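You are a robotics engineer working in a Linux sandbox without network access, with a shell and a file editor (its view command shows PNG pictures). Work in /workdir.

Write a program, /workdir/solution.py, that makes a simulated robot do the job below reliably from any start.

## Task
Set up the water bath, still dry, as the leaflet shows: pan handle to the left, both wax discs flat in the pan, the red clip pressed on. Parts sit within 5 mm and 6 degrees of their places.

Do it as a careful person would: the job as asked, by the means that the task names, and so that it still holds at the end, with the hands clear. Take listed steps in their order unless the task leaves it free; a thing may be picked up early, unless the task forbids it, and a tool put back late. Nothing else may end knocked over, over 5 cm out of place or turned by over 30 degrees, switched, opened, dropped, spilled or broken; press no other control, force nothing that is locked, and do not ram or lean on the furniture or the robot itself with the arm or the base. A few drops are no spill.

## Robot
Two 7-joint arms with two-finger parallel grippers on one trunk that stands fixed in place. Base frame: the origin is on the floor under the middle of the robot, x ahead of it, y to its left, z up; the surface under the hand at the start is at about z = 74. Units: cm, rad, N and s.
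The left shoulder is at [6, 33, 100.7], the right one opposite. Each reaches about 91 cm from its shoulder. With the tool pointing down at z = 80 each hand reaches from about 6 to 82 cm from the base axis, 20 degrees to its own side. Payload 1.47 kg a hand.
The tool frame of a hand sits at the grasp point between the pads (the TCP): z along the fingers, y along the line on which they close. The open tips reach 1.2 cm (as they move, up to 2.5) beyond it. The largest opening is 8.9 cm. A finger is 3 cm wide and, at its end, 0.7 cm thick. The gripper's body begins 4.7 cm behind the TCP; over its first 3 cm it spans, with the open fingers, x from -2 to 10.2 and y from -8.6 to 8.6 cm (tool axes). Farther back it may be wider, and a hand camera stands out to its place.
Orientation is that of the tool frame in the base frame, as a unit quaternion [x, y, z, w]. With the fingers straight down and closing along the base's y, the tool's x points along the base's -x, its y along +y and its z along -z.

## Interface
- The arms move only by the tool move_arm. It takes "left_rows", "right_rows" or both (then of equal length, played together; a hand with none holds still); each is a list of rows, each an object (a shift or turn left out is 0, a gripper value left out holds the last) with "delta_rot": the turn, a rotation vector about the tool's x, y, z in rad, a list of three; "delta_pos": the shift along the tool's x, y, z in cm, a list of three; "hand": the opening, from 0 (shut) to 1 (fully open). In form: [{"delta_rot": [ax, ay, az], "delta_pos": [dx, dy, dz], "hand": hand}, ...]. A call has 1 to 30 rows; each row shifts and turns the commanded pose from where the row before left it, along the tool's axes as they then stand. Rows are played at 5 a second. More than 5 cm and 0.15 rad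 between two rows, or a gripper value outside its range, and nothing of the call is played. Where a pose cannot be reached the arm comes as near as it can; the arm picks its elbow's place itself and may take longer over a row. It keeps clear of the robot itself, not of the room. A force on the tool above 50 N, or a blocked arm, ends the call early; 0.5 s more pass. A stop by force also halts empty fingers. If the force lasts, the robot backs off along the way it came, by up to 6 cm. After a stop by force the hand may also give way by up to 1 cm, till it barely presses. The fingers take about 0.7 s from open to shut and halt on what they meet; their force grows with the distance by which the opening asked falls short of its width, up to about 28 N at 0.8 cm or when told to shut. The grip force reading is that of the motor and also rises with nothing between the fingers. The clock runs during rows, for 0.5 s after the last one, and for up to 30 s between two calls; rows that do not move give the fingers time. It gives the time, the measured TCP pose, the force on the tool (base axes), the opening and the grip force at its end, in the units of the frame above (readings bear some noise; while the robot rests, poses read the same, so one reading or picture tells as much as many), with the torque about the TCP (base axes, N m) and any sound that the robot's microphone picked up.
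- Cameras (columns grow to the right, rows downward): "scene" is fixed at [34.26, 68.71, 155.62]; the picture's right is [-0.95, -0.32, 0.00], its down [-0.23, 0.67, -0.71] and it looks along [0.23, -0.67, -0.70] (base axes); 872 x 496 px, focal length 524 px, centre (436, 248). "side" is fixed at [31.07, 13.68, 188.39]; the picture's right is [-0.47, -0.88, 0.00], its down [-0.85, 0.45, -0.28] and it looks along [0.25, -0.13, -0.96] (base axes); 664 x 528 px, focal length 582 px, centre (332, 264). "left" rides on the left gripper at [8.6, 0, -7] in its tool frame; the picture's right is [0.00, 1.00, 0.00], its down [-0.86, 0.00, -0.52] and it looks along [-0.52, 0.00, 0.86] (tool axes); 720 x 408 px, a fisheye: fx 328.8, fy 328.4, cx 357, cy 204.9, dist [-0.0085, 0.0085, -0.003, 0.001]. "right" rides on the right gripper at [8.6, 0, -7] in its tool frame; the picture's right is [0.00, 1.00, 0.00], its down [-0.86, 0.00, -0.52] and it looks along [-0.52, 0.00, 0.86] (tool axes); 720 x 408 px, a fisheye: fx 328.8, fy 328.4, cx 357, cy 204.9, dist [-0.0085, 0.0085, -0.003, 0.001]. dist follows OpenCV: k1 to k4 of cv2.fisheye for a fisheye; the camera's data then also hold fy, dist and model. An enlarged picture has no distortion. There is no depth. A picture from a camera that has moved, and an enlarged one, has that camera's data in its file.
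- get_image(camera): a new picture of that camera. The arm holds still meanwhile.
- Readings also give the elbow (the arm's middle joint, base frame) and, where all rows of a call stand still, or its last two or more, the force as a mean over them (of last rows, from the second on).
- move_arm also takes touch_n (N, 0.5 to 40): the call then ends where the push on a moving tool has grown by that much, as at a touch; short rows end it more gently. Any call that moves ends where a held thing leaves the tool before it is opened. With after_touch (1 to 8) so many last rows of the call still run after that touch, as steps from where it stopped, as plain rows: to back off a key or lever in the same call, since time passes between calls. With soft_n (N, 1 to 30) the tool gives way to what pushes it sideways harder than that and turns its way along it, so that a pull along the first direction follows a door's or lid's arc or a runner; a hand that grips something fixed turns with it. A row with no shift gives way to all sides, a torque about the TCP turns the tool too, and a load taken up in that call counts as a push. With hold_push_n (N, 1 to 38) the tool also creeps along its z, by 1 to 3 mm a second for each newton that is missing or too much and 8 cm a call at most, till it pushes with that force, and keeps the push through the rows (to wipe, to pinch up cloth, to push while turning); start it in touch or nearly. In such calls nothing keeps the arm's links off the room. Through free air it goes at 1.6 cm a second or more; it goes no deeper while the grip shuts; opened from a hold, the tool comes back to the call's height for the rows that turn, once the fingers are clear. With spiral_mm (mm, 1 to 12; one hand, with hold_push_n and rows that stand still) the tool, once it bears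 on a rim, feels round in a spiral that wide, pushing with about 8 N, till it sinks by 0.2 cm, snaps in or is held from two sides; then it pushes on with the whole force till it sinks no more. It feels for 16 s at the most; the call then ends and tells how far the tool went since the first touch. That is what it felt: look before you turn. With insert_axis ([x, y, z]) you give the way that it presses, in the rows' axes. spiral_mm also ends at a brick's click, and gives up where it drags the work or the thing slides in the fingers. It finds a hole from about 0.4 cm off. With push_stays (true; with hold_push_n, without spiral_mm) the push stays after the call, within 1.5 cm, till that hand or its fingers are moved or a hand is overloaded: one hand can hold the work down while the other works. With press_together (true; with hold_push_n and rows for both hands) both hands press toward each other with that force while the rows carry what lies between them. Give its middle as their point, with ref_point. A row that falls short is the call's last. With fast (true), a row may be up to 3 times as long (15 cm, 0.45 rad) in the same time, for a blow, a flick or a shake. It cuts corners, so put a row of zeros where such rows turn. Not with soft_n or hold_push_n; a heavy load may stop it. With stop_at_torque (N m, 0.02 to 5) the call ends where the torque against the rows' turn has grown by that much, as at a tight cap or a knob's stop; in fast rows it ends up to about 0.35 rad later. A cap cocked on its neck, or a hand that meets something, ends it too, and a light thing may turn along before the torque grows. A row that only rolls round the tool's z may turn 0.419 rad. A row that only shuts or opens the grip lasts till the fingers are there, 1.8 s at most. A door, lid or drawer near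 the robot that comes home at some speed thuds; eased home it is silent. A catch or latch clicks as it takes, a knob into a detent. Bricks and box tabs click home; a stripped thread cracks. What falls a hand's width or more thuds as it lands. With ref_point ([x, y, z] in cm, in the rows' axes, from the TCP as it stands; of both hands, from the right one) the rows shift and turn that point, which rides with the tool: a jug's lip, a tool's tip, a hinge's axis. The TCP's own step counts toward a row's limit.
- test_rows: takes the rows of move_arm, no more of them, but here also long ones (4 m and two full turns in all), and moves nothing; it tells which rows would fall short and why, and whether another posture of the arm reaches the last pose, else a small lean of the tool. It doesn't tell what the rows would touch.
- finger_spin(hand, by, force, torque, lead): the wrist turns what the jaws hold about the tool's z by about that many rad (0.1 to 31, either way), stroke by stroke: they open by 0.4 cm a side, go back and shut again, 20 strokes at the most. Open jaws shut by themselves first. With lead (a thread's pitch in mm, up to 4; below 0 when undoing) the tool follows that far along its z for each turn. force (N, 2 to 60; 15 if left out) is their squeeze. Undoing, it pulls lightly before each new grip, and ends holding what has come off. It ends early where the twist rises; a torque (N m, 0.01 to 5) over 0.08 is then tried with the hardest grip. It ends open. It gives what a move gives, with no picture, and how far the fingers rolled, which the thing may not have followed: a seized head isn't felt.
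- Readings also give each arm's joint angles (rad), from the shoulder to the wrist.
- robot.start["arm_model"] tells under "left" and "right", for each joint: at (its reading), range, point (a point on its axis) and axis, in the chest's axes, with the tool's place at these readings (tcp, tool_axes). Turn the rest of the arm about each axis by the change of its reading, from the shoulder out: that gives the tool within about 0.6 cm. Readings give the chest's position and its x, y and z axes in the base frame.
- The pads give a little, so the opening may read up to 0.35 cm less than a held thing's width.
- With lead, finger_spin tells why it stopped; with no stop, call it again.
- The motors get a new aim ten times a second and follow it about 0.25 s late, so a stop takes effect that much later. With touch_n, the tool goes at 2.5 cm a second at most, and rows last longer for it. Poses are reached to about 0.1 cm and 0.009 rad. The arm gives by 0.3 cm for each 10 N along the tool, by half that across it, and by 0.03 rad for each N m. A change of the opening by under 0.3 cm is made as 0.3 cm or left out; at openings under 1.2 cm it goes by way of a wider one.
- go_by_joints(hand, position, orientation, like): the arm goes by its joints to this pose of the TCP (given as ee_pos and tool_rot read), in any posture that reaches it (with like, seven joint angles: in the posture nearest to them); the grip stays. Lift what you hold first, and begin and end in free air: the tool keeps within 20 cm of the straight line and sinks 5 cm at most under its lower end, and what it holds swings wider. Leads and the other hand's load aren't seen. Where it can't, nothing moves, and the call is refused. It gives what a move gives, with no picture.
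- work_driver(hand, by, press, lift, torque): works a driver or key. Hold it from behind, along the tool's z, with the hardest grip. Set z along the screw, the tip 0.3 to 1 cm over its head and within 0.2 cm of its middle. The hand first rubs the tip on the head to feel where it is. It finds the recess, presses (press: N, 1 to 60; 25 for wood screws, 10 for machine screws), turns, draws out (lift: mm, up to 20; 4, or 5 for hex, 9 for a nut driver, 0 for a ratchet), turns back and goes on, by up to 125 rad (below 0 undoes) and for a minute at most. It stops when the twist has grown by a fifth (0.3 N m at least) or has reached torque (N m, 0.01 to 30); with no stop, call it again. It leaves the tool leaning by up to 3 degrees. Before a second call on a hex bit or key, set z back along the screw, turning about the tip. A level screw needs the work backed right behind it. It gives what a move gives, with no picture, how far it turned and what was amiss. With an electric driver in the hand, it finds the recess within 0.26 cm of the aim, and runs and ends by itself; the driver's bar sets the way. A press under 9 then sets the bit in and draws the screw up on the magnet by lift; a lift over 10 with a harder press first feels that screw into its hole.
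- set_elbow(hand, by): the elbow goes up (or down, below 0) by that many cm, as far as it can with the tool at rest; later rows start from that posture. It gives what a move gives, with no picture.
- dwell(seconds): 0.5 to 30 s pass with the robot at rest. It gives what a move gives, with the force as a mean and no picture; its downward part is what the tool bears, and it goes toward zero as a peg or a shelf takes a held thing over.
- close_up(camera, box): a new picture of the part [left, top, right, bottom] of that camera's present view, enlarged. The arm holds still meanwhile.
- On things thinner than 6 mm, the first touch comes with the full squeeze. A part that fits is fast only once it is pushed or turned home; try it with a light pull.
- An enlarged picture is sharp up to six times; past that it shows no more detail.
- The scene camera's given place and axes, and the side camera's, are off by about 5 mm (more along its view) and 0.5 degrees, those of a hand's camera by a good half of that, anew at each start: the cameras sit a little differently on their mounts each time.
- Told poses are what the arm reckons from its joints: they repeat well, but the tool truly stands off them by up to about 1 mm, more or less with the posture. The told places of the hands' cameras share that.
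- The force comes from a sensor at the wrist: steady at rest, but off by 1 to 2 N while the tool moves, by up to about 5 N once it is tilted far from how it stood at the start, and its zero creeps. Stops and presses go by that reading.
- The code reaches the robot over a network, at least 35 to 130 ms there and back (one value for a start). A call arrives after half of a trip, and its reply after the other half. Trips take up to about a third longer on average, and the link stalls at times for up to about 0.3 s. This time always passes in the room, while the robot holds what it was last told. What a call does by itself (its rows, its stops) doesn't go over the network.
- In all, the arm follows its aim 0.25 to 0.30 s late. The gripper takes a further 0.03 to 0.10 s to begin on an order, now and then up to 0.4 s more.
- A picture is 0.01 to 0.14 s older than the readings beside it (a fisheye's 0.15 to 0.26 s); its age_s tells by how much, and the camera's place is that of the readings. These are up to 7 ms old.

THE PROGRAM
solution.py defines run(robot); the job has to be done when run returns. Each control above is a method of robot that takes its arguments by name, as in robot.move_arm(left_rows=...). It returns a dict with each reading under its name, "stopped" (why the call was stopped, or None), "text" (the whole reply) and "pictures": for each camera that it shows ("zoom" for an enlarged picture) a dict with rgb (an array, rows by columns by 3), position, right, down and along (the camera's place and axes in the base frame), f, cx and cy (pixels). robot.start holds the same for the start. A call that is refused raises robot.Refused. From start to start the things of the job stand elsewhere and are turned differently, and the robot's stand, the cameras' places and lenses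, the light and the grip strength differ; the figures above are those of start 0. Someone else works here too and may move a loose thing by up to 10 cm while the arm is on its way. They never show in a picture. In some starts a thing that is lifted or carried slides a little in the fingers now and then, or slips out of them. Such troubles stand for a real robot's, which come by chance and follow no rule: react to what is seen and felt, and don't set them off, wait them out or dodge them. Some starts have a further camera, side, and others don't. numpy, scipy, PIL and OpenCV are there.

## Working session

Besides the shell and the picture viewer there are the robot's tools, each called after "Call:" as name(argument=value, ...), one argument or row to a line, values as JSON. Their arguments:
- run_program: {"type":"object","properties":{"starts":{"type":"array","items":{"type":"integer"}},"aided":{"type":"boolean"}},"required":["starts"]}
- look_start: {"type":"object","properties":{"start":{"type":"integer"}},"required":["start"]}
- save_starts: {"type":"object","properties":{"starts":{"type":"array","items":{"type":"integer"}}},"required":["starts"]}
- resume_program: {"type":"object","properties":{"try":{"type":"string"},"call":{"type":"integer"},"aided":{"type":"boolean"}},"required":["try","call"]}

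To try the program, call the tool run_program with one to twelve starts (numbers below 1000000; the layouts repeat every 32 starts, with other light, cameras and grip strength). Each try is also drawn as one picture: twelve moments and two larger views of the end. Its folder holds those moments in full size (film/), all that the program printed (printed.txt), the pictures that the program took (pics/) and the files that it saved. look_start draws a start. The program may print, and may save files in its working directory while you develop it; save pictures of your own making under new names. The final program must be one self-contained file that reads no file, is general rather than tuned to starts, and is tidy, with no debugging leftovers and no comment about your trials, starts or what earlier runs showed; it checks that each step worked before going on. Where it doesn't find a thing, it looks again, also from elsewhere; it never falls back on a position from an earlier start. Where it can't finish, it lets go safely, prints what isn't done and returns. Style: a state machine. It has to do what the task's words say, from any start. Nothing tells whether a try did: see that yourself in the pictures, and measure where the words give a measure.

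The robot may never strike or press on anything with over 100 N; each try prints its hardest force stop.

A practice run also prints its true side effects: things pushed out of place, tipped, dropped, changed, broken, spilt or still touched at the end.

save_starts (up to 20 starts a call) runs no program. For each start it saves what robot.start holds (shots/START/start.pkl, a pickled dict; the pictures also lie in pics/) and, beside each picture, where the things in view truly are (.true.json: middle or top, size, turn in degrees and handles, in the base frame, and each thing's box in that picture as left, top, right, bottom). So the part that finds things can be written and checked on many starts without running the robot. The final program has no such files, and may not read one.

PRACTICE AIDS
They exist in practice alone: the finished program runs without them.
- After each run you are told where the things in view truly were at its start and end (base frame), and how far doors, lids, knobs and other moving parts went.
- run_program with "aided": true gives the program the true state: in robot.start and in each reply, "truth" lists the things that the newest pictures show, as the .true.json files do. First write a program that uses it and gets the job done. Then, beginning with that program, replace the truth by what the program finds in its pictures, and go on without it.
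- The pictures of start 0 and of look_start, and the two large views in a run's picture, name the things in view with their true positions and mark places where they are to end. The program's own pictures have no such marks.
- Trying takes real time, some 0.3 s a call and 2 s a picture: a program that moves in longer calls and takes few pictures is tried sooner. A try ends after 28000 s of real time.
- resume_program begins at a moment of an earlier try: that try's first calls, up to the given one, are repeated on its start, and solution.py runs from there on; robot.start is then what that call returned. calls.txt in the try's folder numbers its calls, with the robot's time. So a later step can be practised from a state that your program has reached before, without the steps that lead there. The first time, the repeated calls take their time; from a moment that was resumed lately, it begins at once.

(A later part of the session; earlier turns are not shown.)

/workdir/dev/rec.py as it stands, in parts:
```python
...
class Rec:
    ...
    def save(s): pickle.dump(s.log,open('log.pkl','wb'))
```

View /workdir/runs/060_start24/film.png

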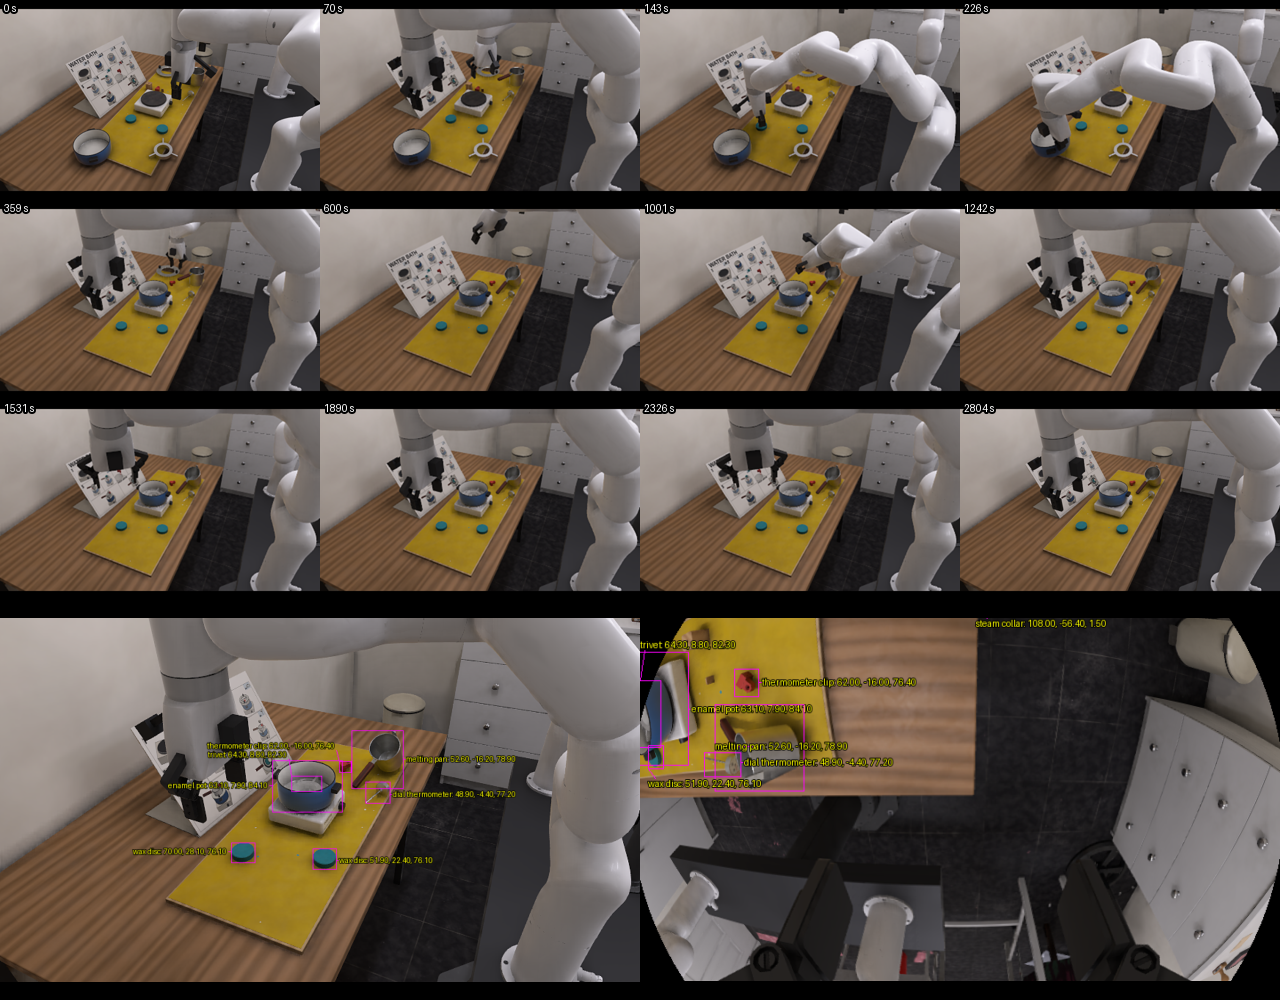

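```bash
cd /workdir && cp solution.py tmp/final_060.py; ls runs/060_start24 runs/060_start24/film; sed -n '100,260p' runs/060_start24/calls.txt | cut -c1-100 | awk '{printf "%s | ", $0} END {print ""}'; cat dev/h.py
```

```text
runs/060_start24:
calls.txt
film
film.png
pics
printed.txt
solution.py

runs/060_start24/film:
00_0s.png
01_70s.png
02_143s.png
03_226s.png
04_359s.png
05_600s.png
06_1001s.png
07_1242s.png
08_1531s.png
09_1890s.png
10_2326s.png
11_2804s.png
100 222.0 s move_arm | 101 223.4 s move_arm | 102 225.2 s move_arm | 103 226.4 s dwell | 104 226.6 s close_up | 105 230.9 s move_arm | 106 232.0 s dwell | 107 232.2 s close_up | 108 233.8 s dwell | 109 234.0 s close_up | 110 234.9 s move_arm | 111 237.7 s move_arm | 112 238.8 s dwell | 113 238.9 s close_up | 114 242.4 s move_arm | 115 243.3 s move_arm | 116 244.4 s move_arm | 117 246.5 s move_arm | 118 249.6 s move_arm | 119 250.8 s dwell | 120 251.1 s close_up | 121 257.9 s move_arm | 122 259.0 s move_arm | 123 260.3 s set_elbow | 124 261.5 s dwell | 125 261.6 s close_up | 126 267.1 s move_arm | 127 268.2 s dwell | 128 268.4 s close_up | 129 273.9 s move_arm | 130 275.1 s dwell | 131 275.2 s close_up | 132 278.5 s move_arm | 133 279.7 s dwell | 134 279.8 s close_up | 135 280.8 s move_arm | 136 283.5 s move_arm | 137 285.6 s move_arm | 138 286.7 s move_arm | 139 288.7 s move_arm | 140 289.8 s dwell | 141 290.0 s close_up | 142 294.4 s move_arm | 143 295.6 s dwell | 144 295.7 s close_up | 145 297.6 s dwell | 146 297.8 s close_up | 147 298.9 s move_arm | 148 305.6 s move_arm | 149 310.5 s move_arm | 150 311.6 s dwell | 151 311.8 s close_up | 152 315.4 s move_arm | 153 316.3 s move_arm | 154 317.4 s move_arm | 155 319.3 s move_arm | 156 321.4 s move_arm | 157 322.6 s dwell | 158 322.7 s close_up | 159 329.8 s move_arm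 | 160 330.9 s move_arm | 161 331.9 s set_elbow | 162 333.0 s dwell | 163 333.1 s close_up | 164 340.7 s move_arm | 165 341.8 s move_arm | 166 344.8 s move_arm | 167 345.9 s dwell | 168 346.0 s close_up | 169 352.9 s move_arm | 170 353.9 s move_arm | 171 355.1 s set_elbow | 172 356.4 s dwell | 173 356.5 s close_up | 174 358.7 s move_arm | 175 359.9 s dwell | 176 360.0 s close_up | 177 361.0 s move_arm | 178 363.7 s move_arm | 179 365.8 s move_arm | 180 367.1 s move_arm | 181 369.0 s move_arm | 182 370.1 s dwell | 183 370.3 s close_up | 184 374.7 s move_arm | 185 375.9 s dwell | 186 376.1 s close_up | 187 377.8 s dwell | 188 377.9 s close_up | 189 379.3 s move_arm | 190 380.5 s dwell | 191 380.6 s close_up | 192 382.4 s dwell | 193 382.5 s close_up | 194 383.5 s move_arm | 195 386.1 s move_arm | 196 416.3 s move_arm | 197 419.6 s move_arm | 198 423.2 s move_arm | 199 424.3 s move_arm | 200 426.2 s move_arm | 201 430.1 s move_arm | 202 431.2 s dwell | 203 431.4 s close_up | 204 434.1 s move_arm | 205 435.3 s dwell | 206 435.4 s close_up | 207 439.0 s move_arm | 208 440.5 s move_arm | 209 441.7 s dwell | 210 441.8 s close_up | 211 444.4 s move_arm | 212 445.5 s dwell | 213 445.7 s close_up | 214 447.8 s move_arm | 215 448.9 s dwell | 216 449.1 s close_up | 217 450.8 s move_arm | 218 452.0 s dwell | 219 452.1 s close_up | 220 475.1 s move_arm | 221 476.2 s dwell | 222 476.4 s close_up | 223 483.2 s move_arm | 224 484.3 s move_arm | 225 485.6 s set_elbow | 226 486.7 s dwell | 227 486.8 s close_up | 228 488.6 s move_arm | 229 489.8 s dwell | 230 489.9 s close_up | 231 496.7 s move_arm | 232 497.8 s move_arm | 233 498.9 s dwell | 234 499.1 s close_up | 235 506.6 s move_arm | 236 511.1 s move_arm | 237 512.3 s dwell | 238 512.5 s close_up | 239 518.9 s move_arm | 240 520.0 s dwell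 | 241 520.1 s close_up | 242 529.3 s move_arm | 243 530.5 s dwell | 244 530.6 s close_up | 245 531.7 s move_arm | 246 538.0 s move_arm | 247 540.1 s move_arm | 248 541.2 s move_arm | 249 545.1 s move_arm | 250 546.2 s dwell | 251 546.4 s close_up | 252 547.7 s move_arm | 253 550.7 s move_arm | 254 553.8 s move_arm | 255 554.9 s dwell | 256 555.1 s close_up | 257 557.8 s move_arm | 258 559.0 s dwell | 259 559.1 s close_up | 260 562.5 s move_arm | 

# ---- development harness
import pickle,time as _t,os,traceback
np.set_printoptions(precision=2,suppress=True,linewidth=170)
OPT=__OPT__
_log=open('dev.txt','w'); _jl=open('joints.txt','w')
def D(*a): print(*a,file=_log,flush=True)
def heading(T): return np.arctan2(T[1,0],T[0,0])
def vec(T): return np.r_[T[:3,3],rotvec(T[:3,:3])/DEG]
class Rec:
    def __init__(s,r): s._r=r; s.start=r.start; s.Refused=r.Refused; s.n=0; s.clock=0; s.truth=None; s.views=[]
    def __getattr__(s,n):
        f=getattr(s._r,n)
        def g(**k):
            r=f(**k); s.n+=1; s.clock=r.get('clock',s.clock)
            if r.get('truth'): s.truth=r['truth']
            if n in('move_arm','go_by_joints'):
                side='left' if 'left_rows' in k or k.get('hand')=='left' else 'right'; print(s.n,side,*r[side+'_ee_pos'],*r[side+'_tool_rot'],*r[side+'_joint angles'],*r[side+'_elbow'],r[side+'_finger_gap'],*r[side+'_contact_force'],file=_jl,flush=True)
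            snd=[l for l in r['text'].split('\n') if l.startswith('heard')]
            if r.get('stopped') or snd:
                side='left' if 'left_rows' in k else 'right'
                D(f'   #{s.n} {n} stop:',(r.get('stopped') or '').replace('the force on the tool changed by as much as was asked; the commanded pose now lies on the row\'s line, as far along as the tool got','touch'),snd,np.array(r.get(side+'_contact_force',[])))
            return r
        return g
_fit=fit_shape; FITS=[]
def fit_shape(shape,start,views,others=(),*a,**k):
    f=_fit(shape,start,views,others,*a,**k); FITS.append((shape,start,views,others,f)); del FITS[:-40]; return f
def overlay(v,shape,T,others,out=420):
    px=project_edges(shape.edges[visible_edges(shape,T,v,others)],T,v)[1]; k=out/max(v.size)
    im=np.clip(cv2.resize(v.rgb,None,fx=k,fy=k,interpolation=cv2.INTER_AREA)*1.3,0,255).astype(np.uint8)
    for u in (px+.5)*k-.5: cv2.circle(im,(int(u[0]*16),int(u[1]*16)),12,(0,255,0),-1,cv2.LINE_AA,4)
    c=np.zeros((out,out,3),np.uint8); c[:im.shape[0],:im.shape[1]]=im[:out,:out]; return c[:,:,::-1]
def traced(cls,name):
    f=getattr(cls,name)
    def g(self,*a,**k):
        global DEPTH
        if not DEPTH: FITS.clear()
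        DEPTH+=1; part=a[0] if a and name!='measure_grip' else self.held; before=part.pose; grip=self.grip
        try: return f(self,*a,**k)
        finally:
            DEPTH-=1; mine=[x for x in FITS if x[0] is part.shape]; n=ROBOT.n
            if mine:
                sh,st,vs,oth,ft=min(mine,key=lambda x:separation(x[4].pose,part.pose)[0]) if part.pose is not before else max(mine,key=lambda x:x[4].score)
                ch=vec(inverse(grip.tool)@self.grip.tool) if name=='measure_grip' else np.r_[part.pose[:3,3]-before[:3,3],rotvec(part.pose[:3,:3]@before[:3,:3].T)/DEG]
                D(f'  #{n} {name} {part.name}',round(float(ft.score),2),np.array(ft.scores),ft.count,'d',ch,'at',part.pose[:3,3],f'tilt {tilt(ft.pose)/DEG:.1f} hd {heading(part.pose)/DEG:.1f}')
                cv2.imwrite(f'v{n:03d}_{name[:4]}_{part.name[:5].strip()}.jpg',np.hstack([overlay(v,sh,ft.pose,oth) for v in vs]))
                if OPT.get('views'): pickle.dump(dict(part=part.name,start=st,pose=ft.pose,views=[dict(rgb=v.rgb,f=v.f,cx=v.centre[0]+.5,cy=v.centre[1]+.5,camera=v.camera,tool=v.covers[0][1]) for v in vs],gap=self.arm.gap,scene=snap(JOB)),open(f'v{n:03d}_{name[:4]}_{part.name[:5].strip()}.pkl','wb'))
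    setattr(cls,name,g)
DEPTH=0
_mv=Arm.move
def move(a,targets,*x,**k):
    r=_mv(a,targets,*x,**k)
    if not r: print('   miss',a.tool[:3,3]-a.aim[:3,3],rotvec(a.tool[:3,:3]@a.aim[:3,:3].T)/DEG,file=_jl,flush=True)
    return r
Arm.move=move
for _n in('inspect','glance','measure_grip'): traced(Worker,_n)
_w=Worker.watch
def watch(self):
    FITS.clear(); part=self.held; b0=part.base.pose; p0=self.arm.tool@inverse(self.grip.tool)
    try: return _w(self)
    finally:
        ims=[]
        for p,T0_ in((part,p0),(part.base,b0)):
            mine=[x for x in FITS if x[0] is p.shape]
            if mine and mine[0][2]:
                sh,st,vs,oth,ft=min(mine,key=lambda x:separation(x[4].pose,p.pose)[0])
                D(f'  #{ROBOT.n} watch {p.name}',round(float(ft.score),2),np.array(ft.scores),ft.count,'d',np.r_[ft.pose[:3,3]-T0_[:3,3],rotvec(ft.pose[:3,:3]@T0_[:3,:3].T)/DEG],[v.eye.round(0) for v in vs] if p is part else '')
                ims.append(np.hstack([overlay(v,sh,ft.pose,oth) for v in vs]))
        if ims:
            cv2.imwrite(f'v{ROBOT.n:03d}_watch_{part.name[:5].strip()}.jpg',np.vstack(ims))
            if OPT.get('views'): pickle.dump(dict(part=part.name,start=p0,base=b0,hand=self.arm.tool,hgap=self.arm.gap,views=[dict(rgb=v.rgb,f=v.f,cx=v.centre[0]+.5,cy=v.centre[1]+.5,camera=v.camera,tool=v.covers[0][1]) for v in vs],gap=FULL_GAP,scene=snap(JOB)),open(f'v{ROBOT.n:03d}_watch.pkl','wb'))
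Worker.watch=watch
_fp=Worker.find_parts
def find_parts(self,views,least):
    before=snap(JOB); r=_fp(self,views,least)
    if not r: pickle.dump(dict(views=[dict(rgb=v.rgb,f=v.f,cx=v.centre[0]+.5,cy=v.centre[1]+.5,camera=v.camera,tool=v.covers[0][1]) for v in views],gap=FULL_GAP,scene=before,start=START),open(f'survey{ROBOT.n:03d}.pkl','wb'))
    return r
Worker.find_parts=find_parts
def snap(job):
    w,sc=job.worker,job.scene; allp=[sc.warmer]+sc.parts
    ix=lambda p:None if p is None else allp.index(p)
    H=lambda h:h and (h.arm.side,h.grasp.tool,h.grasp.width,h.place,h.gap,h.standoff,h.cost)
    return dict(parts=[(p.pose,p.placed) for p in allp],leaf=sc.leaflet and (sc.leaflet[0] is LEAFLET,sc.leaflet[1]),part=ix(job.part),held=ix(w.held),grip=w.grip and (w.grip.tool,w.grip.width),
      arm=w.arm and w.arm.side,arms=[(a.aim,a.camera_error,a.calibrated) for a in w.arms],move=job.move and (H(job.move.pick),H(job.move.put)),put=H(job.put),to_seat=job.to_seat,snapped=job.snapped,foreseen=[ix(p) for p in job.foreseen])
def restore(job,d):
    w,sc=job.worker,job.scene; allp=[sc.warmer]+sc.parts; A={a.side:a for a in w.arms}
    P=lambda i:None if i is None else allp[i]
    H=lambda h:h and Hold(A[h[0]],Grasp(h[1],h[2]),*h[3:])
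    for p,(T,pl) in zip(allp,d['parts']): p.pose,p.placed=T,pl
    sc.leaflet=d['leaf'] and (LEAFLET if d['leaf'][0] else LEAFLET_ROOM,d['leaf'][1]); job.part=P(d['part']); w.held=P(d['held']); w.grip=d['grip'] and Grasp(*d['grip'])
    w.arm=A.get(d['arm']); job.move=d['move'] and Move(*map(H,d['move'])); job.put=H(d['put']); job.to_seat=d['to_seat']; job.snapped=d.get('snapped',False); job.measured=d['parts'][0][0] is not None; job.foreseen={P(i) for i in d['foreseen']}
    for a,x in zip(w.arms,d['arms']): a.aim,a.camera_error,a.calibrated=x
def hdesc(h): return f"{h.arm.side[0]} w{h.grasp.width} g{h.gap:.1f} c{h.cost:.1f} sl{angle_between(h.tool[:3,2],-EZ)/DEG:.0f} at{h.tool[:3,3]} cam{np.arctan2(h.tool[1,0],h.tool[0,0])/DEG:.0f}"
def staged(state):
    f=getattr(Job,state.name.lower())
    def g(self):
        pickle.dump(dict(snap(self),state=state.name,start=START),open(f's{ROBOT.n:03d}_{state.name}.pkl','wb'))
        D(f'#{ROBOT.n} t{ROBOT.clock:.0f} w{_t.time()-T0:.0f} cpu{_t.process_time():.0f} {state.name} {self.part.name if self.part else ""}')
        if OPT.get('until')==(state.name,self.part and self.part.name): return State.FINISH
        try: r=f(self)
        except Exception as e: isinstance(e,(Trouble,ROBOT.Refused)) or D(traceback.format_exc()); D('  !!',repr(e),[(a.joints,a.aim[:3,3]) for a in self.worker.arms if a is self.worker.arm]); raise
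        if state is State.PLAN and self.move: D('  plan',self.to_seat,round(self.move.cost,1),hdesc(self.move.pick),'->',hdesc(self.move.put))
        if state is State.SURVEY: D('  leaf',self.scene.leaflet[0] is LEAFLET,'cal',[(a.calibrated,vec(a.camera_error)) for a in self.worker.arms],[p.name for p in self.scene.parts if p.pose is None])
        if state is State.CHECK and r is not State.PLAN: D('  err',(inverse(self.scene.seat(self.part))@self.part.pose)[:3,3],np.array(self.part.errors(self.scene.seat(self.part)))/[1,DEG])
        if state is State.FINISH: D('  * FINAL',*[f"{p.name[:3]}:{p.errors(self.scene.seat(p))[0]:.2f}/{p.errors(self.scene.seat(p))[1]/DEG:.1f}" if p.placed else p.name[:3]+':NO' for p in self.scene.parts])
        return r
    setattr(Job,state.name.lower(),g)
def run(robot):
    global ROBOT,JOB,START,T0
    T0=_t.time(); ROBOT=Rec(robot); state=State.START
    d=OPT.get('resume') and pickle.load(open(OPT['resume'],'rb'))
    START=d['start'] if d else dict({k:v for k,v in robot.start.items() if k not in('pictures','truth')},pictures={s:dict(robot.start['pictures'][s],rgb=np.zeros(robot.start['pictures'][s]['rgb'].shape[:2]+(0,))) for s in('left','right')})
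    ROBOT.start=START; JOB=Job(ROBOT)
    if d:
        ROBOT.n=int(os.path.basename(OPT['resume'])[1:].split('_')[0]); restore(JOB,d); state=State[OPT.get('state',d['state'])]
        r=robot.start if 'left_ee_pos' in robot.start else ROBOT.dwell(seconds=.5)
        for a in JOB.worker.arms: a.reading=r
    globals().update(OPT.get('set',{}))
    for s in State:
        staged(s)
    if 'setup' in globals(): setup(JOB)
    try: (experiment(JOB) if 'experiment' in globals() else JOB.run(state))
    except Exception: D(traceback.format_exc()); print(traceback.format_exc()[-600:])
    D(f'end #{ROBOT.n} t{ROBOT.clock:.0f} w{_t.time()-T0:.0f}')
```

```bash
cd /workdir && python3 - <<'E'
import glob,json
from PIL import Image,ImageDraw
fs=sorted(glob.glob('runs/060_start24/pics/*_zoom.png'),key=lambda f:int(f.split('/')[-1].split('_')[0]))
calls=[l.split() for l in open('runs/060_start24/calls.txt') if 'close_up' in l]
print(len(fs),len(calls))
sel=[(f,c) for f,c in zip(fs,calls) if 168<=int(c[0])<=270]
print([(f.split('/')[-1],c[0],c[1]) for f,c in sel])
W=320
def sheet(sel,name):
    o=Image.new('RGB',(4*W,((len(sel)+3)//4)*W))
    for k,(f,c) in enumerate(sel):
        i=Image.open(f).convert('RGB').resize((W,W)); ImageDraw.Draw(i).text((4,4),f'#{c[0]} {c[1]}s',fill=(255,0,0)); o.paste(i,((k%4)*W,(k//4)*W))
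    o.save(name)
sheet(sel[:12],'tmp/a.png'); sheet(sel[12:],'tmp/b.png')
E
```

```text
410 410
[('199_zoom.png', '168', '346.0'), ('204_zoom.png', '173', '356.5'), ('208_zoom.png', '176', '360.0'), ('215_zoom.png', '183', '370.3'), ('218_zoom.png', '186', '376.1'), ('221_zoom.png', '188', '377.9'), ('224_zoom.png', '191', '380.6'), ('226_zoom.png', '193', '382.5'), ('237_zoom.png', '203', '431.4'), ('240_zoom.png', '206', '435.4'), ('245_zoom.png', '210', '441.8'), ('248_zoom.png', '213', '445.7'), ('251_zoom.png', '216', '449.1'), ('254_zoom.png', '219', '452.1'), ('258_zoom.png', '222', '476.4'), ('263_zoom.png', '227', '486.8'), ('266_zoom.png', '230', '489.9'), ('270_zoom.png', '234', '499.1'), ('275_zoom.png', '238', '512.5'), ('278_zoom.png', '241', '520.1'), ('281_zoom.png', '244', '530.6'), ('289_zoom.png', '251', '546.4'), ('294_zoom.png', '256', '555.1'), ('297_zoom.png', '259', '559.1'), ('301_zoom.png', '263', '565.4'), ('305_zoom.png', '266', '570.0'), ('308_zoom.png', '269', '574.1')]
```

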